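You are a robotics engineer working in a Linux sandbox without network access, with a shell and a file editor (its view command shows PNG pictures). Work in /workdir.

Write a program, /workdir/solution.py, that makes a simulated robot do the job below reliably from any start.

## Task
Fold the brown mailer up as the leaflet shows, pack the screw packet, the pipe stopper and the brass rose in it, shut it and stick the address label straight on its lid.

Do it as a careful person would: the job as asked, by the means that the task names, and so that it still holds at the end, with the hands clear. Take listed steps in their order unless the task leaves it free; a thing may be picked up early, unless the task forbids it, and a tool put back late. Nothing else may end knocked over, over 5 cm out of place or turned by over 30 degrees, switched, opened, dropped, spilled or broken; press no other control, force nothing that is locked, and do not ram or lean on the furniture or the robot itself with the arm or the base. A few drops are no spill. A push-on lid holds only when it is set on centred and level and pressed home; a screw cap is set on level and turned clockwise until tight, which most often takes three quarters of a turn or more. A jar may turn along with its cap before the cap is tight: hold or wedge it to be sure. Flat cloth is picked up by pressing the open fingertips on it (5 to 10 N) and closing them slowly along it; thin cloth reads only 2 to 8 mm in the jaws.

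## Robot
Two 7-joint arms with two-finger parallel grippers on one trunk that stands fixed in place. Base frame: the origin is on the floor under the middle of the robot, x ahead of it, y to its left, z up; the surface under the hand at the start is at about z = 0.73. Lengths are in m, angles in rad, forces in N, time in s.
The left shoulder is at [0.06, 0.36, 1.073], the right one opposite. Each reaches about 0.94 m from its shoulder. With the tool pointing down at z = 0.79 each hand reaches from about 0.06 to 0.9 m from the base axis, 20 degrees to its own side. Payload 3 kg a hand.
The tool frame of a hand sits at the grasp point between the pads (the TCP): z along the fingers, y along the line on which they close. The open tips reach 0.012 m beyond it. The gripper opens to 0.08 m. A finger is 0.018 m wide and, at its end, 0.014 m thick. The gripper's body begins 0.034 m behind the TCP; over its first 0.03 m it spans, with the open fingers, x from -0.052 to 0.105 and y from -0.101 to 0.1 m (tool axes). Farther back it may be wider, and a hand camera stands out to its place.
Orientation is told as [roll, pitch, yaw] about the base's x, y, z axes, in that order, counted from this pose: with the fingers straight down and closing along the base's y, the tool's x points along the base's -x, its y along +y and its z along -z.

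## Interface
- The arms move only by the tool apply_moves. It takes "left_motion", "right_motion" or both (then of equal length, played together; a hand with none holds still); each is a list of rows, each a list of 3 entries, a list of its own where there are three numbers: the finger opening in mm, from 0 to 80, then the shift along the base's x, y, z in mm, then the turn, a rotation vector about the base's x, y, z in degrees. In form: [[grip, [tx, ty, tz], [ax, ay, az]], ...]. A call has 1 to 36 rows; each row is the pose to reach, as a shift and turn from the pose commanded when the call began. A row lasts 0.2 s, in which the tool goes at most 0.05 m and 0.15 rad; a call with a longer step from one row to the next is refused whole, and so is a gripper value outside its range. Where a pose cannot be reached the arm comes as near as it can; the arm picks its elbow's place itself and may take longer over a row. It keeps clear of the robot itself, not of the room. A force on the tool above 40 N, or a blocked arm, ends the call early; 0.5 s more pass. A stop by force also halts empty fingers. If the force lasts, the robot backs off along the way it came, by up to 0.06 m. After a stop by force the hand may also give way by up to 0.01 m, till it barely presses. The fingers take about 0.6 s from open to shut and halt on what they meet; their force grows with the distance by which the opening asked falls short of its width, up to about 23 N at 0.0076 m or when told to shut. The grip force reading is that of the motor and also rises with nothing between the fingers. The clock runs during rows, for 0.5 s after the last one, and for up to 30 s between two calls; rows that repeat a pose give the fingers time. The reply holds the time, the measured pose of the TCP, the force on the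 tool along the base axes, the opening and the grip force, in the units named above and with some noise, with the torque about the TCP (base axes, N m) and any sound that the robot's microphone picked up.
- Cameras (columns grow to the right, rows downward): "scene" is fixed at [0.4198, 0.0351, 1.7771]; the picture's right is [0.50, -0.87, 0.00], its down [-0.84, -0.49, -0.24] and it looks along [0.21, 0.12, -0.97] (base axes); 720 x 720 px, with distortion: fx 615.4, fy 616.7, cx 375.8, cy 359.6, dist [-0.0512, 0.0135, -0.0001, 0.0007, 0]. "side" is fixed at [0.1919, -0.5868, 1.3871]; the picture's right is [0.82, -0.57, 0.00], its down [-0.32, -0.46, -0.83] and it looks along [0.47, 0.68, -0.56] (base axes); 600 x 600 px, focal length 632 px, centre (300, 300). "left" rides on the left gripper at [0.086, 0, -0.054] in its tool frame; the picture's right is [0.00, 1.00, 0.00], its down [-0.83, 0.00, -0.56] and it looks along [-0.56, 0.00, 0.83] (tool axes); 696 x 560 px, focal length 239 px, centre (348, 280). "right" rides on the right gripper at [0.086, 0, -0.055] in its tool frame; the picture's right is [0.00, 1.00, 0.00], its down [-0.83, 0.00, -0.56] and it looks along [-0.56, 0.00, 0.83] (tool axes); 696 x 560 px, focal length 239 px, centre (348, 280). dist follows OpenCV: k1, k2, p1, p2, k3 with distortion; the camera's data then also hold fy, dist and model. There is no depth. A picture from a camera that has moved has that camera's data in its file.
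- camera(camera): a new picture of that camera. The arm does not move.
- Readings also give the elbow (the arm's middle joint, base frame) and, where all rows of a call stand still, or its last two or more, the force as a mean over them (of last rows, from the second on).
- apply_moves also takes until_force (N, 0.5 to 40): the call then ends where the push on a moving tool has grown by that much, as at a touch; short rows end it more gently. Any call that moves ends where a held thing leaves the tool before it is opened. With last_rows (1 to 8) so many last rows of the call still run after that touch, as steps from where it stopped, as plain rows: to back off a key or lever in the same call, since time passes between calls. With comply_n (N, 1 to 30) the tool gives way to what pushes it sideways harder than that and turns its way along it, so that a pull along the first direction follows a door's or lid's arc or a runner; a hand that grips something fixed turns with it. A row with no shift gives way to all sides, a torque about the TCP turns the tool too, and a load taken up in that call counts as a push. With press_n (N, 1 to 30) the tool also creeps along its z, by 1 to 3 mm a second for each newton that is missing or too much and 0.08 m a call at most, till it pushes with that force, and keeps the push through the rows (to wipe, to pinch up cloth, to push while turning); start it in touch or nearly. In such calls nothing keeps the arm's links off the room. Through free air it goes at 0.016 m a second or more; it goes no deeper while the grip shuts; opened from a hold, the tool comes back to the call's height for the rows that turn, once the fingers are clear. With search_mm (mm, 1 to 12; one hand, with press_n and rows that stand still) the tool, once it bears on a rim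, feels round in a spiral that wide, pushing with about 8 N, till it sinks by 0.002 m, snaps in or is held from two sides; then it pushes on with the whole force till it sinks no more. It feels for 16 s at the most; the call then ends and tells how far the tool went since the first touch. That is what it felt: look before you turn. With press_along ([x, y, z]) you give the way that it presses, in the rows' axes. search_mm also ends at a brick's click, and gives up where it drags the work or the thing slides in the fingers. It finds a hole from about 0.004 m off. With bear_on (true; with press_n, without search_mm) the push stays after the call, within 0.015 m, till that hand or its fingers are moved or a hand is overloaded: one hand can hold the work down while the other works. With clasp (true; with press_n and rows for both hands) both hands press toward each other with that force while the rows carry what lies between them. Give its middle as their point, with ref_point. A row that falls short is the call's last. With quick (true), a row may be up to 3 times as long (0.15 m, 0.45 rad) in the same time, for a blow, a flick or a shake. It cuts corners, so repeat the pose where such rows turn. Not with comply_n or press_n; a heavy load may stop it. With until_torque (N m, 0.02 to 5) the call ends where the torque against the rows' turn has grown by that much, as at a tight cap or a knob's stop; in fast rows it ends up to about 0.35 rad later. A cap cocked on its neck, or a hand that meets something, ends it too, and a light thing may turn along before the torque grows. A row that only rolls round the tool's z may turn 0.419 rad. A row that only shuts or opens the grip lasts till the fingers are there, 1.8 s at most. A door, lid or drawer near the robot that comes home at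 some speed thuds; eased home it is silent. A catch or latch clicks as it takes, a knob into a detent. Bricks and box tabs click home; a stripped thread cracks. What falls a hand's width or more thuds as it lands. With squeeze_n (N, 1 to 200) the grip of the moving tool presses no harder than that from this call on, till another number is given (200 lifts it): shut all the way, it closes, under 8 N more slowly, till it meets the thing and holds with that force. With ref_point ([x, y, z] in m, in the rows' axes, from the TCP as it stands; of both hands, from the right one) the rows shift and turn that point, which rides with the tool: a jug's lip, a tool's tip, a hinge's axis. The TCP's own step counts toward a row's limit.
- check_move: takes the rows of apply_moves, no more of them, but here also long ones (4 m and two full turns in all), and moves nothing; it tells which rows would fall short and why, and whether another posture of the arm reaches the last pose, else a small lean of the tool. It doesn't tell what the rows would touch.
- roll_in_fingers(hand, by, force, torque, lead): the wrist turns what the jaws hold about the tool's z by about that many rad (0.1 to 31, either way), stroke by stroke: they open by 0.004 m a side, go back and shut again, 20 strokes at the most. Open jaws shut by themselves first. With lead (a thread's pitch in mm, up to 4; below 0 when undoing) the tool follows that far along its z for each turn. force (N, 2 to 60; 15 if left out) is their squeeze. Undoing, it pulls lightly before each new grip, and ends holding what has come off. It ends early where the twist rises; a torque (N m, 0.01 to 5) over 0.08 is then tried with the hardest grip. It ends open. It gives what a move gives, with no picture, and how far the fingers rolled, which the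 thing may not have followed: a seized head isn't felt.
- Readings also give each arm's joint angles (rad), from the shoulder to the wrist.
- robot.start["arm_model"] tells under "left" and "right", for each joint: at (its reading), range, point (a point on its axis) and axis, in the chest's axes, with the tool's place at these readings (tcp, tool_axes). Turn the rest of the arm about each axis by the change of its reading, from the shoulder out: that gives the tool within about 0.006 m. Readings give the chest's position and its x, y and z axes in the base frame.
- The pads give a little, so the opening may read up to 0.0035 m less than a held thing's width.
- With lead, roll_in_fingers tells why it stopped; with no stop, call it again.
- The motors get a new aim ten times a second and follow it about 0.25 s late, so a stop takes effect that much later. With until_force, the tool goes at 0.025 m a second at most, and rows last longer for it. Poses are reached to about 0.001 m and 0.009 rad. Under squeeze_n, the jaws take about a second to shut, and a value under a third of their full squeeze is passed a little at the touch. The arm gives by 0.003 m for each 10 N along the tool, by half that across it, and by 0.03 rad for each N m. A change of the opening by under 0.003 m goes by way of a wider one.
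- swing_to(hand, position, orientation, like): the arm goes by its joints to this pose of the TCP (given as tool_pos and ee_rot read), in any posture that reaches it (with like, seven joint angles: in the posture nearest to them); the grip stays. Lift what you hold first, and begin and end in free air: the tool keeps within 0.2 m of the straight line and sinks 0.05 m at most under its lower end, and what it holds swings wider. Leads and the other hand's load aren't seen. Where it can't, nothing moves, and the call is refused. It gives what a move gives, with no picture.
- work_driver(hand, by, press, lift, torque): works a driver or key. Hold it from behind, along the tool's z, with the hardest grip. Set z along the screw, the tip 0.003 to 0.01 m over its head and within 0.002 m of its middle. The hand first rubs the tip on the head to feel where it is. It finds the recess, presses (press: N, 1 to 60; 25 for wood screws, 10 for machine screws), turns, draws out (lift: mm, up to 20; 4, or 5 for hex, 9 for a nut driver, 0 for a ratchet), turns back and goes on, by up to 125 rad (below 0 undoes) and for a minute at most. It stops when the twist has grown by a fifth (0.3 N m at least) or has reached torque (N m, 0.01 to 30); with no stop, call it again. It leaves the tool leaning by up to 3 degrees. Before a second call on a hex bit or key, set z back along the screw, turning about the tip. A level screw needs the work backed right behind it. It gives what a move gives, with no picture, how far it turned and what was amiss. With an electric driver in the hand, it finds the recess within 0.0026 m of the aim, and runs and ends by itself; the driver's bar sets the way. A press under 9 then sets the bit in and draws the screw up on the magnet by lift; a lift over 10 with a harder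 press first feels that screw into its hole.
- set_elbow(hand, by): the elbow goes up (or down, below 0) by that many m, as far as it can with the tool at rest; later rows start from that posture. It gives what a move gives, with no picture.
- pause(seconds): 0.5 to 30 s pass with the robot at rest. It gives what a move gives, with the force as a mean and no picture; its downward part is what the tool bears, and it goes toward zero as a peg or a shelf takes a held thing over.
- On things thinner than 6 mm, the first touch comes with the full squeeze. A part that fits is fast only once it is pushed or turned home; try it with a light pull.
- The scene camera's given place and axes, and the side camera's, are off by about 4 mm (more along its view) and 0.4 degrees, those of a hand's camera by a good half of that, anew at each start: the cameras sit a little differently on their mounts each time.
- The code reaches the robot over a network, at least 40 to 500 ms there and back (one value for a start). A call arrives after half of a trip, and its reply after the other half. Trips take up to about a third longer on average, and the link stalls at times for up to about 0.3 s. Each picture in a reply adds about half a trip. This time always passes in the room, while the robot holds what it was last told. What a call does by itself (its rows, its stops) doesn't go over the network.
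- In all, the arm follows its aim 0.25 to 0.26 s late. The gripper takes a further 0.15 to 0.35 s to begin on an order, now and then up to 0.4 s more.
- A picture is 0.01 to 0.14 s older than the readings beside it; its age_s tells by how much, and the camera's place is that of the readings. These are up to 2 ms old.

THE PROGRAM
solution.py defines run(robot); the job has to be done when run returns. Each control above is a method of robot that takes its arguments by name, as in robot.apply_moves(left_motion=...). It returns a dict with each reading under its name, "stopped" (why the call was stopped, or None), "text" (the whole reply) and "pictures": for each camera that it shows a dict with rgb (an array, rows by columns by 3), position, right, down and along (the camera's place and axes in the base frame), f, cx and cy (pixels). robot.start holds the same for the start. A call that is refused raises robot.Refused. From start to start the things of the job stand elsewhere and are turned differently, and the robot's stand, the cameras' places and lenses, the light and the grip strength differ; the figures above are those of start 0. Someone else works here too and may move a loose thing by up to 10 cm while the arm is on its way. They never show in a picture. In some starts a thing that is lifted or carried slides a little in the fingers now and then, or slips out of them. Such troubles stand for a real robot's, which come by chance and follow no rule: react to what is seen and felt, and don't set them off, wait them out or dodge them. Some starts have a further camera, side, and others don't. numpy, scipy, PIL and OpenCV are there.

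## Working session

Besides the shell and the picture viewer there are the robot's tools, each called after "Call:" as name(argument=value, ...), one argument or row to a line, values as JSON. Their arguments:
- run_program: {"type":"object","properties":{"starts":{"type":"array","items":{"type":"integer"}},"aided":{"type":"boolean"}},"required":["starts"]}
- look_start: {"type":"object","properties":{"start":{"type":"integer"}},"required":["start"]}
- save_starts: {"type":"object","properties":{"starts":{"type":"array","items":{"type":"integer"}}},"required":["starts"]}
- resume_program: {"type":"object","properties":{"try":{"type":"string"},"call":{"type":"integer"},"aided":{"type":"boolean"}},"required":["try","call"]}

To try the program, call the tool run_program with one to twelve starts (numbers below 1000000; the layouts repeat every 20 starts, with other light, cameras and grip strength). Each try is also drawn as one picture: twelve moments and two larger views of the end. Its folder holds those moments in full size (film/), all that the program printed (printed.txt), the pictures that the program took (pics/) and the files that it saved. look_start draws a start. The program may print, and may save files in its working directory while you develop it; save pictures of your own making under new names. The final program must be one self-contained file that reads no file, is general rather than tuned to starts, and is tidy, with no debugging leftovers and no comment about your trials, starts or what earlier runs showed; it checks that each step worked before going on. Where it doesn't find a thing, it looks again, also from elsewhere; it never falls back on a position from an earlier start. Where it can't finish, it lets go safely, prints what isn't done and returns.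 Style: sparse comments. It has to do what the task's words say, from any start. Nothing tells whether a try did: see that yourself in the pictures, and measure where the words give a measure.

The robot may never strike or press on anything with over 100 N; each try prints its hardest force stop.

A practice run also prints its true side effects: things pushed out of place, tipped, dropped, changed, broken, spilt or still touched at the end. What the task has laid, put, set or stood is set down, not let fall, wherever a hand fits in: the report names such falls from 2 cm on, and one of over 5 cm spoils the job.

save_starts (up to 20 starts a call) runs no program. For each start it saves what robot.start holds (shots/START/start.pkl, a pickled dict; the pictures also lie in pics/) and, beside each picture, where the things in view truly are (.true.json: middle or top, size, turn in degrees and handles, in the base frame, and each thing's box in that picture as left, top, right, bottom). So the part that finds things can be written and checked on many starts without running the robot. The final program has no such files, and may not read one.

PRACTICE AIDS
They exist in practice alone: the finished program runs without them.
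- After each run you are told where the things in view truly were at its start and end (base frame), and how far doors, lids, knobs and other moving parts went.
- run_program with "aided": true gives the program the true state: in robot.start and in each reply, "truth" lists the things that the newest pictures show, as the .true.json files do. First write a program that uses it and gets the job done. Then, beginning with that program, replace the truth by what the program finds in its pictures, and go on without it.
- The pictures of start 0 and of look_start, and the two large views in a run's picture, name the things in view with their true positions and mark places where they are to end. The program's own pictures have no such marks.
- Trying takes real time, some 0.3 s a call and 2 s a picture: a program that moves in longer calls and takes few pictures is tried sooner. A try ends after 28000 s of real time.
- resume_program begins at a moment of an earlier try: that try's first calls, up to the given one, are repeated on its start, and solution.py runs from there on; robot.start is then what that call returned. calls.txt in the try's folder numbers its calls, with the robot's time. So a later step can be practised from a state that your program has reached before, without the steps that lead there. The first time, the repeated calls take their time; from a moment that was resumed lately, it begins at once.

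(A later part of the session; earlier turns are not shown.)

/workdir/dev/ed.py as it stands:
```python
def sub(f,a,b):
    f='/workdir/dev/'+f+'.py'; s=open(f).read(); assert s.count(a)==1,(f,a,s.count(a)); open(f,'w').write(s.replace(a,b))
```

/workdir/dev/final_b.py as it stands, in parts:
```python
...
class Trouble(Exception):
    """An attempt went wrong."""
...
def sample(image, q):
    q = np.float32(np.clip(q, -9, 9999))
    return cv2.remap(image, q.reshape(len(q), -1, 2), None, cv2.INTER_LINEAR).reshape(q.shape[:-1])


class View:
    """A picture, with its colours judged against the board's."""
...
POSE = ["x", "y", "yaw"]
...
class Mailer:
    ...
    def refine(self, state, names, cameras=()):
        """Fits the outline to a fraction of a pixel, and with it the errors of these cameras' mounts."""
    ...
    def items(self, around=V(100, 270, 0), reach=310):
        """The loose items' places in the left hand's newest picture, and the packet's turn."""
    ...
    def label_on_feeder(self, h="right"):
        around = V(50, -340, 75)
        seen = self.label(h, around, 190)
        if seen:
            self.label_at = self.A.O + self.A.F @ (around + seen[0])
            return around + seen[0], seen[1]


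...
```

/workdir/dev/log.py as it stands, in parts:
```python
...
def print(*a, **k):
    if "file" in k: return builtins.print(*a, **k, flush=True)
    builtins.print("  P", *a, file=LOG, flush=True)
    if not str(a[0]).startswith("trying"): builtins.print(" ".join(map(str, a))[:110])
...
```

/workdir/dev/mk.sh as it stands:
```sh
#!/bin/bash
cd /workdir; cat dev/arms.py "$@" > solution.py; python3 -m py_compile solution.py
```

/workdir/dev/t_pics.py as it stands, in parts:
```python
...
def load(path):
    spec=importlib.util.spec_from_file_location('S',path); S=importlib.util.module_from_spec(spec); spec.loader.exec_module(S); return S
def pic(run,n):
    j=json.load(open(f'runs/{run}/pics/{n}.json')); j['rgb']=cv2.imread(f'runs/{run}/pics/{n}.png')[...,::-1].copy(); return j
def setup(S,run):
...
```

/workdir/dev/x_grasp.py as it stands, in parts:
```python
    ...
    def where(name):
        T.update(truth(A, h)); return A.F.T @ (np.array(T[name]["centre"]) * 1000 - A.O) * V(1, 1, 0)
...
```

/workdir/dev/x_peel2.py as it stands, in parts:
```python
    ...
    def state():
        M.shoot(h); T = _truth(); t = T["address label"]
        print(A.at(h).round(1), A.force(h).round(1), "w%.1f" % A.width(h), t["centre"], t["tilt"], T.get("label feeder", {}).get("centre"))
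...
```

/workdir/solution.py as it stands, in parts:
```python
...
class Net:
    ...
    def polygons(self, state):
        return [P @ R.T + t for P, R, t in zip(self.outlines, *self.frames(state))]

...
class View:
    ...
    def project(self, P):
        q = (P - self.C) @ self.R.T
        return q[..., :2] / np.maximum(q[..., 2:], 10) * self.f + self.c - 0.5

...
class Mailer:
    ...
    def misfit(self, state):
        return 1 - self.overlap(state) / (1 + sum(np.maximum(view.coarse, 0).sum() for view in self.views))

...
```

```bash
cd /workdir; sed -n 1,346p dev/sight.py
```

```text
# ---------------------------------------------------------------- sight

def both_sides(half):
    return half + [(u, -v) for u, v in half[::-1]]


def blank():
    """Each panel: the one it hangs on, a point and the axis of that crease, and its outline when flat."""
    panels = {"floor": (None, (0, 0), X, both_sides([(-51.4, 88.2), (51.4, 88.2)])),
              "front wall": ("floor", (-51.4, 0), Y, both_sides([(-110.5, 85), (-51.4, 85)])),
              "back wall": ("floor", (51.4, 0), -Y, both_sides([(51.4, 85), (110.3, 85)])),
              "lid": ("back wall", (110.3, 0), -Y, both_sides([(110.3, 77), (210, 77)])),
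              "tuck flap": ("lid", (210, 0), -Y, both_sides([(210, 73), (243, 73), (253, 70), (260, 63), (263, 53)]))}
    ear = [(54.5, 85), (108, 85), (107.5, 107), (93, 132.5), (54.5, 132.5)]
    wing = [(113, 77), (204, 77), (186.5, 127.5), (157, 127.5), (143, 119.5), (133, 111.5), (124, 102.5), (117, 92)]
    strip = lambda u0, v0, u1, v1: [(-u0, v0), (u0, v0), (u1, v1), (-u1, v1)]
    for h, s in SIDE.items():
        for name, parent, outline in (("front ear", "front wall", [(-u, v) for u, v in ear]), ("back ear", "back wall", ear),
                                      ("lid wing", "lid", wing), ("outer wall", "floor", strip(53, 88.2, 53, 147.2)),
                                      ("wall top", h + " outer wall", strip(49, 147.2, 49, 154)),
                                      ("inner wall", h + " wall top", strip(49, 154, 46.3, 211.5))):
            panels[f"{h} {name}"] = parent, (0, outline[0][1] * s), X * s, [(u, v * s) for u, v in outline]
    return panels


class Net:
    """The mailer's shape. A state gives its x, y and yaw and each crease's angle; an inner wall's counts from the outer wall."""

    def __init__(self):
        self.panels = blank()
        self.outlines = [np.c_[p[3], np.full(len(p[3]), 1.5)] for p in self.panels.values()]
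        self.map, marks = np.full((440, 390), -1, np.int16), []
        for k, P in enumerate(self.outlines):
            cv2.fillConvexPoly(self.map, np.int32(np.round(P[:, :2] + (120, 220))), k)
            for a, b in zip(P, np.roll(P, -1, 0)):
                length = np.linalg.norm(b - a)
                n = np.cross(b - a, Z) / length
                n *= np.sign(n @ (a - P.mean(0)))
                count = round(length / 5)
                marks += [(k, *(a + (b - a) * (i + 0.5) / count), *n) for i in range(count)]
        marks = np.array(marks)
        self.owner, self.mark, self.normal = marks[:, 0].astype(int), marks[:, 1:4], marks[:, 4:]

    def frames(self, state):
        angle = dict(state)
        for h in HANDS:
            angle[h + " wall top"] = np.interp(state[h + " inner wall"], (0, 75, 180), (0, 52, 90))
            angle[h + " inner wall"] -= angle[h + " wall top"]
        T = {"floor": (rot(Z, state["yaw"]), V(state["x"], state["y"], BOARD_TOP))}
        for name, (parent, point, axis, _) in list(self.panels.items())[1:]:
            (R0, t0), R, p = T[parent], rot(axis, angle[name]), V(*point, 1.5)
            T[name] = R0 @ R, t0 + R0 @ (p - R @ p)
        return [np.array(a) for a in zip(*T.values())]

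    def polygons(self, state):
        return [P @ R.T + t for P, R, t in zip(self.outlines, *self.frames(state))]

    def rim(self, state, view, marks):
        """Marks along the panels' edges: in the room, in the picture, and a step outward there."""
        R, t = (a[self.owner[marks]] for a in self.frames(state))
        p = np.einsum("nij,nj->ni", R, self.mark[marks]) + t
        n, face = np.einsum("nij,nj->ni", R, self.normal[marks]), R[:, :, 2]
        w = np.cross(np.cross(n, face), p - view.C)
        w *= np.sign((w * n).sum(1, keepdims=True))
        p = p + 1.5 * face * np.sign((w * face).sum(1, keepdims=True))
        q = view.project(p)
        along = view.project(p + np.cross(n, face)) - q
        outward = along[:, ::-1] * (1, -1) / (np.linalg.norm(along, axis=1, keepdims=True) + 1e-9)
        return p, q, outward * np.sign((outward * (w @ view.R.T)[:, :2]).sum(1, keepdims=True))

    def hidden(self, state, eye, p):
        R, t = self.frames(state)
        a, b = np.einsum("kji,kj->ki", R, eye - t)[:, None], np.einsum("kji,knj->kni", R, p - t[:, None])
        share = (a[..., 2] - 1.5) / (a[..., 2] - b[..., 2] + 1e-9)
        hit = np.clip(a + (b - a) * share[..., None] + (120.5, 220.5, 0), 0, (389, 439, 0)).astype(int)
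        inside = self.map[hit[..., 1], hit[..., 0]] == np.arange(len(R))[:, None]
        return (inside & (share > 0) & (share < 0.98)).any(0)


def sample(image, q):
    q = np.float32(np.clip(q, -9, 9999))
    return cv2.remap(image, q.reshape(len(q), -1, 2), None, cv2.INTER_LINEAR).reshape(q.shape[:-1])


class View:
    """A picture, with its colours judged against the board's."""

    def __init__(self, name, picture):
        rgb, self.name, self.f, self.c = picture["rgb"], name, picture["f"], V(picture["cx"], picture["cy"])
        if "dist" in picture:
            K = lambda fy: V((self.f, 0, self.c[0]), (0, fy, self.c[1]), Z)
            rgb = cv2.undistort(rgb, K(picture["fy"]), np.array(picture["dist"]), None, K(self.f))
        self.given = 1000 * np.array(picture["position"]), V(picture["right"], picture["down"], picture["along"])
        self.C, self.R = self.given
        r, g, b = cv2.split(cv2.GaussianBlur(np.float32(rgb), (0, 0), 0.8) + 4)
        red, blue, teal = np.log(r / g), np.log(b / g), (-0.28, -0.05)
        for width in (0.2, 0.12, 0.1, 0.1):
            near = (np.hypot(red - teal[0], blue - teal[1]) < width) & (g > 30)
            if near.any():
                teal = np.median(red[near]), np.median(blue[near])
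        self.red, self.blue = red - teal[0] - 0.31, blue - teal[1]
        self.light = np.log(g / (np.median(g[near]) if near.any() else 80))
        self.board = (self.red < -0.17) & (abs(self.blue) < 0.2)
        self.card = (self.red > 0.08) & (self.blue < -0.15) & (self.blue > -3.2 * self.red - 0.1)
        self.tone = r * math.exp(-teal[0] - 0.28) - g
        self.slope = [cv2.Sobel(self.light, cv2.CV_32F, *d) / 8 for d in ((1, 0), (0, 1))]

    def correct(self, error):
        C, R = self.given
        self.C, self.R = C + error[:3] @ R, cv2.Rodrigues(np.radians(error[3:]))[0] @ R

    def project(self, P):
        q = (P - self.C) @ self.R.T
        return q[..., :2] / np.maximum(q[..., 2:], 10) * self.f + self.c - 0.5

    def cover(self, polygons, shrink=1):
        mask = np.zeros([n // shrink for n in self.light.shape], np.uint8)
        q = np.int32(((self.project(np.concatenate(polygons)) + 0.5) / shrink - 0.5) * 16)
        for outline in np.split(q, np.cumsum([len(P) for P in polygons])[:-1]):
            cv2.fillConvexPoly(mask, cv2.convexHull(outline), 1, shift=4)
        return mask

    def weigh(self, board):
        """Card counts only against the board, since the table is brown too."""
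        self.over_board = self.cover([board]) > 0
        self.vote = np.float32(self.card & self.over_board) - self.board
        inner = np.float32(self.card & self.cover([0.94 * board + 0.06 * board.mean(0)])) - self.board
        self.coarse = cv2.resize(inner, [n // 2 for n in inner.shape[::-1]], interpolation=cv2.INTER_AREA)


def total(image, mask):
    return cv2.mean(image, mask)[0] * cv2.countNonZero(mask)


def climb(score, state, names, steps):
    best = score(state)
    for step in steps:
        for _ in range(12):
            before = best
            for name in names:
                for d in (step, -step):
                    trial = {**state, name: state[name] + (d / 2 if name == "yaw" else d)}
                    merit = score(trial)
                    if merit > best:
                        best, state = merit, trial
            if best == before:
                break
    return state


def grid(reach, z):
    x, y = np.meshgrid(*[np.arange(-reach, reach + 1, 2)] * 2)
    return np.dstack([x, y, np.full(x.shape, z)])


def block(x, y, low, high):
    return V(*[(i * x, j * y, z) for i in (-1, 1) for j in (-1, 1) for z in (low, high)])


def lathe(*rings):
    return V(*[(r * cs(a)[0], r * cs(a)[1], z) for r, z in rings for a in range(0, 360, 20)])


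# The stopper's foot mirrors the board, so that only its dome shows.
SHAPES = {"screw packet": block(26, 17, 0, 17), "brass rose": lathe((23, 0), (23, 7), (13, 17)),
          "pipe stopper": lathe((21, 8), (18, 12.5), (10, 16.5))}
POSE = ["x", "y", "yaw"]
CAMERAS = HANDS + ("scene",)


class Mailer:
    """What the cameras tell of the mailer and of the things around it."""

    def __init__(self, A):
        self.A, self.net, self.views, self.latest, self.label_at = A, Net(), [], {}, None
        self.creases = [n for n in self.net.panels if n != "floor" and "top" not in n]
        self.angle = dict.fromkeys(POSE + self.creases, 0.0)
        self.error = {c: np.zeros(6) for c in CAMERAS}
        self.board = block(1, 1, BOARD_TOP, BOARD_TOP)
        self.locked, self.packed, self.slipped, self.heard = set(), set(), set(), dict.fromkeys(HANDS, 0)

    def shoot(self, *cameras):
        self.views = [View(c, self.A.call("camera", camera=c)["pictures"][c]) for c in cameras]
        self.prepare()
        for view in self.views:
            view.hands = view.cover(self.A.gripper("left") + self.A.gripper("right"))
            self.latest[view.name] = view

    def prepare(self):
        for view in self.views:
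            view.correct(self.error[view.name])
            view.weigh(self.board)

    def find_board(self):
        P = grid(680, BOARD_TOP) + X * 550
        teal = sum(sample(np.float32(view.board), view.project(P)) for view in self.views) > 0.6
        patch = cv2.connectedComponents(cv2.morphologyEx(np.uint8(teal), cv2.MORPH_OPEN, np.ones((7, 7))))[1]
        teal = (patch > 0) & (np.bincount(patch.ravel())[patch] > 4000)
        if teal.any():
            (x, y), size, turn = cv2.minAreaRect(np.float32(P[teal][:, :2]))
            self.middle = V(x, y, BOARD_TOP)
            corners = cv2.boxPoints(((x, y), np.subtract(size, 6), turn))
            self.board = np.c_[corners, np.full(4, BOARD_TOP)]
            self.prepare()
        return teal.any()

    def on_board(self, p):
        return p @ self.A.F.T + self.A.O - self.middle

    def overlap(self, state):
        polygons = self.net.polygons(state)
        return sum(total(view.coarse, view.cover(polygons, 2)) for view in self.views)

    def misfit(self, state):
        return 1 - self.overlap(state) / (1 + sum(np.maximum(view.coarse, 0).sum() for view in self.views))

    def contrast(self, state, name):
        """How well a panel's edges show where they should, against other card too."""
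        marks, merit = self.net.owner == list(self.net.panels).index(name), 0
        for view in self.views:
            p, q, n = self.net.rim(state, view, marks)
            q = q[:, None] + n[:, None] * np.arange(-2, 2)[:, None]
            slope = abs(sum(sample(s, q) * n[:, i, None] for i, s in enumerate(view.slope))).max(1)
            seen = ~self.net.hidden(state, view.C, p) & (sample(np.float32(view.card), q).max(1) > 0.5)
            merit += (np.minimum(slope / 0.08, 1) - 0.4) @ seen
        return merit

    def merit(self, state, names):
        return self.overlap(state) + 4 * sum(self.contrast(state, name) for name in names)

    def scan(self, state, name, likely, span):
        low, high = (0, 181) if "inner" in name else (-12, 113)
        angles = [a for a in likely + np.arange(-span, span + 1, 3) if low <= a <= high] or [likely]
        merit = lambda a: self.merit({**state, name: a}, [name]) - min(6 * abs(a - likely), 60)
        return {**state, name: max(angles, key=merit)}

    def search(self, state, reach):
        steps = np.arange(-reach, reach + 1, 30)
        trials = [{**state, "x": state["x"] + dx, "y": state["y"] + dy} for dx in steps for dy in steps]
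        return climb(self.overlap, max(trials, key=self.overlap), POSE, (16, 8, 4))

    def settle(self, guess, loose, turned):
        state = guess
        for steps in ((8, 4), (4, 2)):
            state = climb(self.overlap, state, POSE, steps)
            for name in loose:
                state = self.scan(state, name, guess[name], 180 if name in turned else 24)
        return state

    def matches(self, state, view, reach):
        """Pairs the marks on the model's outline with the nearby steps from card to board."""
        p, q, n = self.net.rim(state, view, slice(None))
        line = q[:, None] + n[:, None] * np.arange(-reach, reach + 0.1, 0.5)[:, None]
        fall = -np.gradient(sample(view.tone, line), axis=1)
        fall = np.maximum(0, fall - 0.5 * fall.max(1, keepdims=True)) + 1e-9
        edge = (line * fall[..., None]).sum(1) / fall.sum(1)[:, None]
        covered = np.float32(view.cover(self.net.polygons(state)))
        good = ((sample(covered, q + 1.3 * n) < 0.3) & (sample(view.vote, edge - 2 * n) > 0.7)
                & (sample(view.vote, edge + 3 * n) < -0.7))
        return good, edge[good], n[good]

    def refine(self, state, names, cameras=()):
        """Fits the outline to a fraction of a pixel, and with it the errors of these cameras' mounts."""
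        guess = np.r_[[state[n] for n in names], np.zeros(6 * len(cameras))]
        doubt = np.r_[[20 if n in POSE else 3 for n in names],
                      [d * (1 + (c == "scene")) for c in cameras for d in (2, 2, 3, 0.2, 0.2, 0.2)]]

        def unpack(x):
            self.error.update(zip(cameras, x[len(names):].reshape(-1, 6)))
            for view in self.views:
                view.correct(self.error[view.name])
            return {**state, **dict(zip(names, x))}

        def residuals(x):
            now = unpack(x)
            off = np.concatenate([((self.net.rim(now, view, good)[1] - edge) * n).sum(1)
                                  for view, (good, edge, n) in zip(self.views, pairs)])
            return np.r_[off / (1 + off ** 2) ** 0.35, (x - guess) / doubt]

        x = guess
        for reach in (9, 6, 4, 3) if cameras else (5, 3):
            pairs = [self.matches(unpack(x), view, reach) for view in self.views]
            x = least_squares(residuals, x, max_nfev=5).x
        return unpack(x)

    def adopt(self, state):
        self.angle = state
        self.A.frame(*(state[n] for n in POSE))

    def find(self):
        """Finds the flat blank, and calibrates the cameras on it from two places."""
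        first = self.views = [View(c, self.A.robot.start["pictures"][c]) for c in CAMERAS]
        for tries in range(4):
            try:
                if self.find_board():
                    self.adopt(self.search({**self.angle, "x": self.middle[0], "y": self.middle[1]}, 210))
                    if self.misfit(self.angle) < 0.1 * tries:
                        self.adopt(self.refine(self.angle, POSE, CAMERAS))
                        return self.find_board()
                    park(self.A, 150 + 25 * tries)
                else:
                    self.A.go({h: self.A.cmd(h) + V(-40, 60 * s, 20) for h, s in SIDE.items()}, hold=1)
            except Trouble:
                back_out(self.A)
            self.shoot(*CAMERAS)
            self.views += first * (tries == 0)
        raise Trouble("the flat mailer is not to be seen")

    def look(self, *hands, turned={}):
        """turned: the creases that may have moved, and the angles they were meant to take."""
        self.shoot(*hands, *["scene"] * (len(hands) == 2))
        before = {**self.angle, "x": self.A.O[0], "y": self.A.O[1], "yaw": self.A.yaw}
        leaning = [n for n in ("back wall", "lid", "front wall") if len(hands) == 2 and n not in turned]
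        loose, guesses = list(turned) + leaning, [{**before, **turned}] + [before] * bool(turned)
        best = lambda states: max(states, key=lambda s: self.merit(s, turned))
        state = best([self.settle(g, loose, turned) for g in guesses])
        if self.misfit(state) > 0.12:
            state = best([state] + [self.settle(self.search(g, 120), loose, turned) for g in guesses])
        fine = self.refine(state, POSE + [n for n in self.creases if n != "lid" or state[n] < 60])
        self.adopt({**state, **{n: fine[n] for n in POSE + loose}})

    def side_holds(self, h):
        if self.angle[h + " outer wall"] > 82 and self.heard[h] >= 3:
            self.locked.add(h)
            self.angle.update({h + " front ear": 89, h + " back ear": 89, h + " outer wall": 90, h + " inner wall": 180})
        return h in self.locked

    def locate(self, view, vote, shape, turns, around, reach, tilt=0):
        """How far from `around`, and how turned, a shape best covers the pixels that vote for it."""
        origin, plane = self.A.O + self.A.F @ around, self.A.F @ rot(Y, tilt)
        P = grid(reach + 44, shape[:, 2].mean())
        flat = sample(vote, view.project(P @ plane.T + origin))
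        spot = cv2.blur(flat, (15, 15)) - cv2.blur(np.maximum(flat, 0), (45, 45))
        near = np.hypot(P[..., 0], P[..., 1]) < reach
        x, y, _ = P[near][spot[near].argmax()]
        body = lambda s, k=1: (shape * (k, k, 1) @ rot(Z, s["yaw"]).T + V(s["x"], s["y"], 0)) @ plane.T + origin
        score = lambda s: total(vote, view.cover([body(s)]))
        rough = [climb(score, {"x": x, "y": y, "yaw": yaw}, POSE[:2], (8, 4)) for yaw in turns]
        s = climb(score, max(rough, key=score), POSE[:2 + (len(turns) > 1)], (8, 4, 2, 1, 0.5))
        area, mask = cv2.contourArea(cv2.convexHull(np.float32(view.project(body(s))))), view.cover([body(s)])
        beyond = total(np.maximum(vote, 0), view.cover([body(s, 1.5)]) & ~mask)
        if score(s) > 0.35 * area and beyond < 0.3 * area and math.hypot(s["x"], s["y"]) < reach:
            return V(s["x"], s["y"], 0), s["yaw"], mask, (score(s) - beyond) / area
```

```bash
cd /workdir; ls runs/100_start172/pics | head -40; ls runs/100_start181/pics | head -50; cat dev/t_pics.py; cat dev/fake.py; head -30 runs/100_start172/calls.txt | cut -c1-200
```

```text
000_left.json
000_left.png
000_right.json
000_right.png
000_scene.json
000_scene.png
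000_side.json
000_side.png
011_left.json
011_left.png
012_right.json
012_right.png
013_scene.json
013_scene.png
018_right.json
018_right.png
029_left.json
029_left.png
030_right.json
030_right.png
031_scene.json
031_scene.png
036_right.json
036_right.png
047_left.json
047_left.png
048_right.json
048_right.png
049_scene.json
049_scene.png
054_right.json
054_right.png
065_left.json
065_left.png
066_right.json
066_right.png
067_scene.json
067_scene.png
072_right.json
072_right.png
000_left.json
000_left.png
000_right.json
000_right.png
000_scene.json
000_scene.png
000_side.json
000_side.png
011_left.json
011_left.png
012_right.json
012_right.png
013_scene.json
013_scene.png
015_left.json
015_left.png
016_right.json
016_right.png
017_scene.json
017_scene.png
019_left.json
019_left.png
020_right.json
020_right.png
021_scene.json
021_scene.png
023_left.json
023_left.png
024_right.json
024_right.png
025_scene.json
025_scene.png
import sys, glob, json, numpy as np, cv2, types
import importlib.util
def load(path):
    spec=importlib.util.spec_from_file_location('S',path); S=importlib.util.module_from_spec(spec); spec.loader.exec_module(S); return S
def pic(run,n):
    j=json.load(open(f'runs/{run}/pics/{n}.json')); j['rgb']=cv2.imread(f'runs/{run}/pics/{n}.png')[...,::-1].copy(); return j
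def setup(S,run):
    A=S.Arms.__new__(S.Arms); A.frame(0,0,0); M=S.Mailer(A)
    names=sorted(f.split('/')[-1][:-4] for f in glob.glob(f'runs/{run}/pics/*.png') if 'side' not in f)
    first=M.views=[S.View(n[4:],pic(run,n)) for n in names[:3]]
    M.find_board(); M.adopt(M.search({**M.angle,'x':M.middle[0],'y':M.middle[1]},210))
    M.views=[S.View(n[4:],pic(run,n)) for n in names[3:6]]+first
    M.find_board(); M.adopt(M.search({**M.angle,'x':M.middle[0],'y':M.middle[1]},210))
    M.adopt(M.refine(M.angle,S.POSE,S.CAMERAS)); M.find_board()
    def show(*ns):
        M.views=[S.View(n[4:],pic(run,n)) for n in ns]; M.prepare()
        for v in M.views: v.hands=np.zeros(v.light.shape,np.uint8); M.latest[v.name]=v
    return A,M,show
if __name__=='__main__':
    S=load('dev/final_a.py'); run='092_start171'
    A,M,show=setup(S,run); print(A.O,A.yaw,{c:np.round(e,2) for c,e in M.error.items()})
    A.frame(459,-74,0)
    for n in ('015','216','349','352','367','370','425','428','450'):
        show(n+'_right'); r=M.label_on_feeder(); print(n, r and (M.label_at.round(1), r[1]))
import sys, pickle, json, glob, numpy as np, math, os
from scipy.spatial.transform import Rotation as Rot
sys.path.insert(0,'/workdir/dev'); import ik
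DOWN = np.diag([-1.0, 1.0, -1.0])
class Fake:
    class Refused(Exception): pass
    def __init__(s, n, G):
        s.G=G; s.start=pickle.load(open(f'/workdir/shots/{n}/start.pkl','rb')); s.T={}
        for f in glob.glob(f'/workdir/shots/{n}/pics/*.true.json'):
            for t in json.load(open(f))['things']: s.T[t['name']]=t
        s.start['truth']=list(s.T.values()); s.r=dict(s.start); s.r['pictures']={}; s.calls=0; s.pics=0; s.poses=[]
    def apply_moves(s, **k):
        f=sys._getframe(4); fn=f.f_code.co_name; s.calls+=1; r=s.r=dict(s.r); r['stopped']=None; r['text']='click' if fn=='lock_side' else ''
        for h in ('left','right'):
            rows=k.get(h+'_motion')
            if not rows: continue
            assert len(rows)<=36
            p0=np.array(r[h+'_tool_pos']); R0=Rot.from_euler('xyz',r[h+'_ee_rot']); pp,RR=p0,R0
            for g,t,a in rows:
                assert 0<=g<=80,(fn,g)
                p=p0+np.array(t)/1000; R=Rot.from_rotvec(a,degrees=True)*R0
                assert np.linalg.norm(p-pp)<0.05 and (R*RR.inv()).magnitude()<0.15,(fn,f.f_lineno)
                pp,RR=p,R; s.poses.append((f'{fn}:{f.f_lineno}',h,p,R.as_matrix()@DOWN,g))
            r[h+'_tool_pos']=p.tolist(); r[h+'_ee_rot']=R.as_euler('xyz').tolist(); r[h+'_gripper_width']=max(g,3*(fn=='lift_outer'))/1000; r[h+'_elbow']=[0,0,1.2]
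            st=s.G['STEP'][0]
            if st.startswith('pack') and g==0:
                n=st[5:]; w=s.G['ITEMS'][n][0]
                if fn=='pick': s.w=f.f_locals['width']
                r[h+'_gripper_width']=s.w/1000
        r['clock']+=0.2*len(rows or k.get('left_motion'))+0.85
        set=lambda n,a: s.T.setdefault('brown mailer '+n,{'name':'brown mailer '+n,'axis':[0,1,0]}).update(now=a)
        L=f.f_locals
        if fn=='raise_flap' and s.calls and 'stand' in getattr(s,'prev',''): set(L['name'],55)
        if fn=='raise_walls': s.after=[('front wall',85),('back wall',85)]
        if fn=='park':
            for n,a in getattr(s,'after',[]): set(n,a)
        if fn=='fold_ear': set(L['h']+(' back ear' if L['end']>0 else ' front ear'),85)
        if fn=='crease_inner': set(L['h']+' inner wall',80)
        if fn=='lift_outer': set(L['h']+' outer wall',42)
        if fn=='roll_in': set(L['h']+' outer wall',90)
        if fn=='fold_wing': set(L['h']+' lid wing',90)
        if fn=='shut': s.after=[('lid',90)]
        if fn=='set_down': s.T['screw packet'].update(centre=(np.array(s.T['brown mailer']['centre'])+[.11,.29,0]).tolist(),yaw=-135)
        if fn=='pack' and L['name'] in L['M'].packed: s.T[L['name']]['centre']=s.T['brown mailer']['centre']
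        if fn=='stick_label': s.T['address label']['centre']=(np.array(s.T['brown mailer']['centre'])+[0,-.022,.06]).tolist()
        if fn=='slide' and s.prev!='slide': s.T['brown mailer']['centre'][0]+=L['du']/1000
        s.prev=fn
        return r
    def pause(s,seconds):
        s.r['clock']+=seconds+0.4; return s.r
    def camera(s,camera):
        s.pics+=1; s.r['clock']+=0.6; return {**s.r,'text':'','truth':list(s.T.values())}
def dry(n, quiet=True):
    os.makedirs('/tmp/dry',exist_ok=True); os.chdir('/tmp/dry')
    G={}; exec(compile(open('/workdir/solution.py').read(),'solution.py','exec'),G)
    if quiet: G['print']=lambda *a,**k: print(*a) if not k and str(a[0]).startswith(('stop','done','try','  !')) else None
    r=Fake(n,G); G['run'](r); print(n,'calls',r.calls,'pics',r.pics,'t',round(r.r['clock'])); return r
def reach(r):
    q={h:np.array([-1.2,1.05,1.4,2.4,-1.3,1.15,-0.4]) for h in ('left','right')}; bad={}; on=False
    for w,h,p,R,g in r.poses:
        on=on or not w.startswith('park')
        if not on: continue
        if w.startswith('park'): q[h]=np.array([-1.2,1.05,1.4,2.4,-1.3,1.15,-0.4]); q[h],e=ik.ik(h,q[h],p,R,25); continue
        q[h],e=ik.ik(h,q[h],p,R,8); lo,hi=np.array(ik.M[h]['range']).T; m=np.minimum(q[h]-lo,hi-q[h])
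        if q[h][3]>2.84: bad['near '+w+h[0]]=max(bad.get('near '+w+h[0],(0,0)),(round(q[h][3]*100),4))
        if e>0.003 or m.min()<0.02: bad[w+h[0]]=max(bad.get(w+h[0],(0,0)),(round(e*1000),int(m.argmin())+1))
    print('  ',' '.join(f'{k}:{v[0]}/q{v[1]}' for k,v in bad.items()))
def clear(r):
    import model
    c=np.array(r.T['label feeder']['centre'])*1000 if 'label feeder' in r.T else np.array(r.T['address label']['centre'])*1000+[61,0,-38]
    g=lambda a,b,n: np.linspace(a,b,n)
    B={'feeder':np.array([(x,y,z) for x in g(-59,59,25) for y in g(-60,60,25) for z in g(-37,38,16) if abs(x)>58 or abs(y)>59 or z>37])+c,
       'label':np.array([(x,y,38) for x in g(-83,-59,7) for y in g(-40,40,17)])+c}
    bad={}
    for w,h,p,R,gr in r.poses:
        if h=='left' or w.startswith('take_label'): continue
        tip=p*1000+R[:,2]*12
        for n,Q in B.items():
            if np.linalg.norm(tip-c)>330: continue
            L=(Q-tip)@R
            for hn,(P,E) in model.hulls(gr).items():
                d=(L@E[:,:3].T+E[:,3]).max(1).min()
                if d<12: k=f'{w}/{hn}/{n}'; bad[k]=min(bad.get(k,99),round(d))
    print('   C',' '.join(f'{k}:{v}' for k,v in bad.items()))
if __name__=='__main__':
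    for n in sys.argv[1:]: r=dry(int(n), len(sys.argv)>2); (reach(r), clear(r)) if not os.environ.get("Q") else 0
1 4.0 s apply_moves
2 5.4 s apply_moves
3 8.7 s swing_to
4 10.2 s apply_moves
5 11.6 s apply_moves
6 16.1 s swing_to
7 17.6 s apply_moves
8 17.7 s camera
9 17.8 s camera
10 17.9 s camera
11 23.0 s apply_moves
12 26.0 s apply_moves
13 27.5 s apply_moves
14 27.6 s camera
15 29.5 s apply_moves
16 31.1 s apply_moves
17 32.6 s apply_moves
18 34.4 s apply_moves
19 35.1 s apply_moves
20 36.9 s apply_moves
21 41.0 s apply_moves
22 41.0 s camera
23 41.1 s camera
24 41.2 s camera
25 50.0 s apply_moves
26 52.9 s apply_moves
27 54.5 s apply_moves
28 54.5 s camera
29 56.5 s apply_moves
30 58.1 s apply_moves
```

View /workdir/runs/100_start172/film.png

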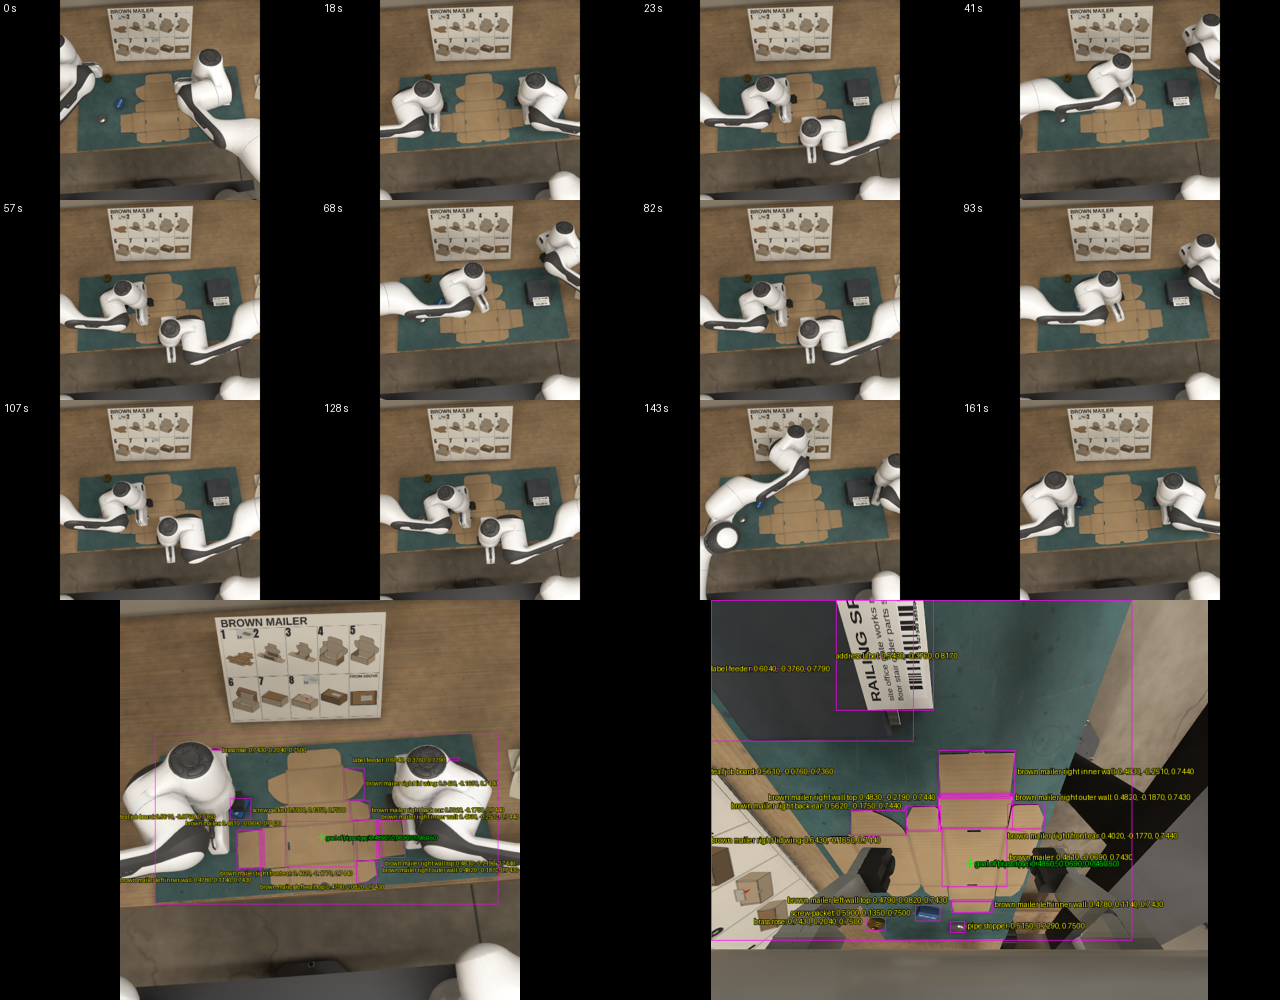

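```bash
cd /workdir; cat > dev/t_col.py <<'E'
import sys; sys.path.insert(0,'dev')
from t_pics import *
S=load(sys.argv[1])
def panel(M,v,rgb):
    o=rgb.copy()//2
    o[v.board]=(0,0,255); o[v.card]=(255,120,0); o[v.card&v.over_board]=(255,255,0)
    for P in M.net.polygons(M.angle): cv2.polylines(o,[np.int32(v.project(P))],True,(255,0,255),1)
    cv2.polylines(o,[np.int32(v.project(M.board))],True,(0,255,0),1)
    return np.vstack([cv2.resize(rgb,(330,266)),cv2.resize(o,(330,266))])
rows=[]
for run,ns in (('100_start172',['011_left','012_right','013_scene','018_right']),('100_start181',['011_left','012_right','013_scene','000_scene'])):
    A,M,show=setup(S,run); print(run,A.O,A.yaw,M.misfit(M.angle),M.middle,M.board.round())
    r=[]
    for n in ns:
        show(n); print(n,M.misfit(M.angle)); r.append(panel(M,M.views[0],pic(run,n)['rgb']))
    rows.append(np.hstack(r))
cv2.imwrite('/tmp/col.png',np.vstack(rows)[...,::-1])
E
python3 dev/t_col.py solution.py
```

```text
100_start172 [486.15895359 -76.40112144 742.        ] 0.3169117439812126 0.0039820075 [559.62963867 -75.44842529 742.        ] [[ 360.  349.  742.]
 [ 365. -502.  742.]
 [ 759. -500.  742.]
 [ 754.  351.  742.]]
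011_left 0.004440069
012_right 0.0040881634
013_scene 0.004849255
018_right 1711.5
100_start181 [387.93009801 -40.15536636 742.        ] 0.027953421428737277 0.58914304 [550.92993164 146.85577393 742.        ] [[-345.  156.  742.]
 [ 549. -749.  742.]
 [1447.  138.  742.]
 [ 553. 1042.  742.]]
011_left 0.5058477
012_right 0.5066935
013_scene 715.0
000_scene 1808.2858
```

View /tmp/col.png

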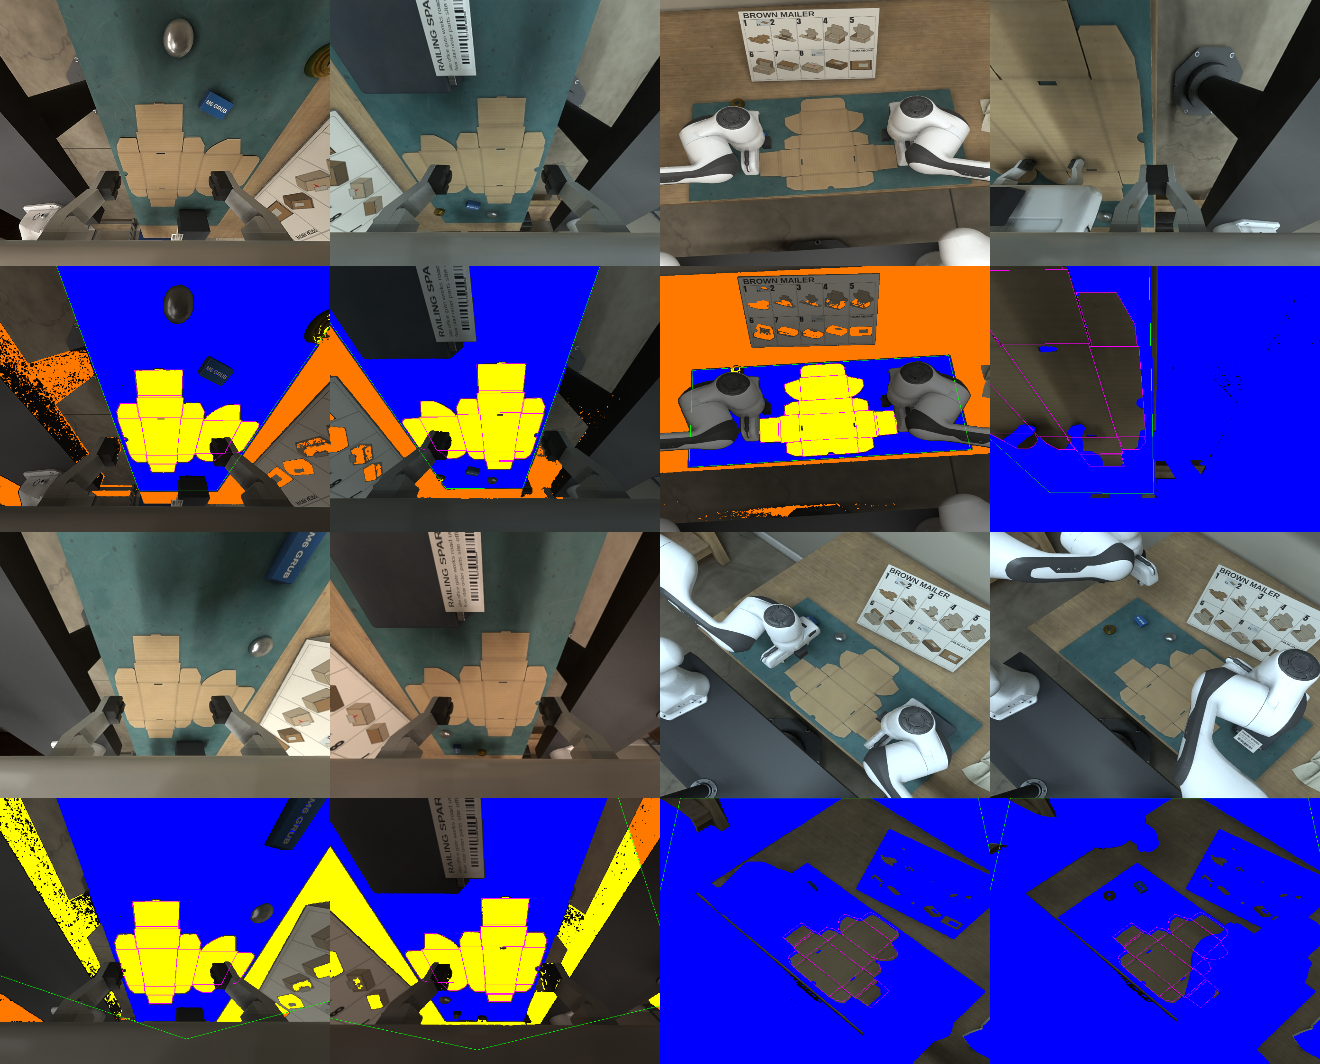

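```bash
cd /workdir; cat > dev/t_teal.py <<'E'
import glob, cv2, numpy as np, pickle, sys
from multiprocessing import Pool
cv2.setNumThreads(1)
def shift(red,blue,g,teal,widths):
    for w in widths:
        near=(np.hypot(red-teal[0],blue-teal[1])<w)&(g>30)
        if near.any(): teal=np.median(red[near]),np.median(blue[near])
    return teal,near.mean()
def one(f):
    rgb=cv2.imread(f)[...,::-1]
    r,g,b=cv2.split((cv2.GaussianBlur(np.float32(rgb),(0,0),0.8)+4)[::4,::4].copy())
    red,blue=np.log(r/g),np.log(b/g)
    old,so=shift(red,blue,g,(-0.28,-0.05),(0.2,0.12,0.1,0.1))
    fit=np.where((g>30)&(abs(blue+0.05)<0.2),red,0)
    near=fit<=min(np.percentile(fit,2),-0.1)
    seed=(np.median(red[near]),np.median(blue[near])) if near.any() else (-0.28,-0.05)
    new,sn=shift(red,blue,g,seed,(0.12,0.1,0.1))
    return f,old,new,so,sn,seed
if __name__=='__main__':
    fs=[f for p in ('runs/100_*','runs/092_*','runs/098_*','shots/*') for f in glob.glob(p+'/pics/*.png') if 'side' not in f]
    print(len(fs))
    R=Pool(2).map(one,fs,20); pickle.dump(R,open('/tmp/teal.pkl','wb'))
    d=np.array([np.hypot(*np.subtract(r[1],r[2])) for r in R]); print(np.percentile(d,[50,90,99]))
    N=np.array([r[2] for r in R]); print(np.percentile(N,[0,1,50,99,100],axis=0).round(2)); print('share',np.percentile([r[4] for r in R],[0,.1,1,5]))
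    for r,x in sorted(zip(R,d)):
        if x>0.015: print(r[0],np.round(r[1],2),np.round(r[2],2),round(r[3],3),round(r[4],3),np.round(r[5],2))
E
time timeout 200 python3 dev/t_teal.py | head -70
```

```text
2216
[0.00000000e+00 3.14255522e-05 1.16114813e-04]
[[-0.42 -0.18]
 [-0.36 -0.16]
 [-0.26 -0.06]
 [-0.17  0.02]
 [-0.14  0.15]]
share [0.0004321  0.04345741 0.05471059 0.07425154]
runs/100_start172/pics/018_right.png [-0.07 -0.01] [-0.41  0.01] 0.367 0.053 [-0.43  0.01]
runs/100_start172/pics/036_right.png [-0.07 -0.01] [-0.4   0.01] 0.375 0.052 [-0.43  0.01]
runs/100_start172/pics/054_right.png [-0.07 -0.01] [-0.4   0.01] 0.372 0.048 [-0.42  0.01]
runs/100_start172/pics/072_right.png [-0.07 -0.01] [-0.41  0.01] 0.381 0.047 [-0.43  0.01]
runs/100_start172/pics/089_right.png [-0.08 -0.01] [-0.41  0.01] 0.372 0.045 [-0.43  0.01]
runs/100_start181/pics/000_scene.png [-0.12  0.06] [-0.42  0.06] 0.465 0.097 [-0.46  0.06]
runs/100_start181/pics/013_scene.png [-0.12  0.06] [-0.42  0.06] 0.411 0.082 [-0.46  0.06]
runs/100_start181/pics/017_scene.png [-0.12  0.06] [-0.42  0.06] 0.417 0.082 [-0.46  0.06]
runs/100_start181/pics/021_scene.png [-0.12  0.06] [-0.42  0.06] 0.424 0.081 [-0.46  0.06]
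runs/100_start181/pics/025_scene.png [-0.12  0.06] [-0.42  0.06] 0.43 0.079 [-0.46  0.06]
real	0m33.066s
user	0m58.328s
sys	0m3.659s
```

```bash
cd /workdir/dev; cp sight.py sight_b.py; python3 - <<'E'
from ed import sub
sub('sight','''        for width in (0.2, 0.12, 0.1, 0.1):
            near = (np.hypot(red - teal[0], blue - teal[1]) < width) & (g > 30)
            if near.any():
                teal = np.median(red[near]), np.median(blue[near])
''','''        # The board is the least red surface in view; under a cool cast, greys look teal too.
        redness = np.where((g > 30) & (abs(blue + 0.03) < 0.22), red, 0)
        near = redness <= min(np.percentile(redness, 2), -0.1)
        for width in (0.12, 0.1, 0.1, 0.1):
            if near.any():
                teal = np.median(red[near]), np.median(blue[near])
            near = (np.hypot(red - teal[0], blue - teal[1]) < width) & (g > 30)
''')
sub('sight','''        fine = self.refine(state, POSE + [n for n in self.creases if n != "lid" or state[n] < 60])
''','''        if self.misfit(state) > 0.85:
            raise Trouble("the mailer is not to be seen")
        fine = self.refine(state, POSE + [n for n in self.creases if n != "lid" or state[n] < 60])
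''')
E
cd ..; bash dev/mk.sh dev/sight.py dev/steps.py; cp solution.py dev/final_c.py
cat > dev/t_same.py <<'E'
import sys; sys.path.insert(0,'dev')
from t_pics import *
import random
cv2.setNumThreads(1)
B=load('dev/final_b.py'); C=load('solution.py')
fs=[f for p in ('runs/100_*','runs/092_*') for f in glob.glob(p+'/pics/*.png') if 'side' not in f]
random.seed(1); worst=[]
for f in random.sample(fs,220):
    _,run,_,n=f.split('/'); p=pic(run,n[:-4]); a,b=B.View('x',p),C.View('x',p)
    worst.append((float((a.board!=b.board).mean()+(a.card!=b.card).mean()),f))
print(sorted(worst)[-5:])
A,M,show=setup(C,'100_start172'); show('012_right'); print(M.label_on_feeder(),M.label_at); show('011_left'); print({k:(A.O+A.F@v[0]).round() for k,v in M.items().items()})
A,M,show=setup(C,'100_start181'); show('012_right'); print(M.label_on_feeder(),M.label_at)
E
(timeout 80 python3 dev/t_same.py &  timeout 80 python3 dev/t_col.py solution.py; wait)
```

```text
100_start172 [486.15911245 -76.40121867 742.        ] 0.3169736167159629 0.0039820075 [559.62963867 -75.44842529 742.        ] [[ 360.  349.  742.]
 [ 365. -502.  742.]
 [ 759. -500.  742.]
 [ 754.  351.  742.]]
011_left 0.004440069
012_right 0.0040881634
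013_scene 0.004849255
018_right 0.008358896
100_start181 [387.92152243 -40.14257715 742.        ] 0.023492573119726863 0.004632354 [460.99996948 -40.00006104 742.        ] [[ 265. -465.  742.]
 [ 657. -465.  742.]
 [ 657.  385.  742.]
 [ 265.  385.  742.]]
011_left 0.0026082993
012_right 0.0032867193
013_scene 0.0037932992
000_scene 0.007012546
[(2.8222495894909688e-05, 'runs/100_start178/pics/117_right.png'), (2.8222495894909688e-05, 'runs/100_start181/pics/015_left.png'), (3.848522167487685e-05, 'runs/100_start178/pics/142_right.png'), (3.848522167487685e-05, 'runs/100_start179/pics/034_right.png'), (7.44047619047619e-05, 'runs/100_start177/pics/279_left.png')]
(array([  55. , -300.5,   75. ]), 0.0) [ 542.82069841 -376.59234892  817.        ]
{'screw packet': array([590., 136., 742.]), 'brass rose': array([744., 205., 742.]), 'pipe stopper': array([515., 230., 742.])}
(array([  54.5, -300. ,   75. ]), 0.0) [ 442.54452467 -340.12020569  817.        ]
```

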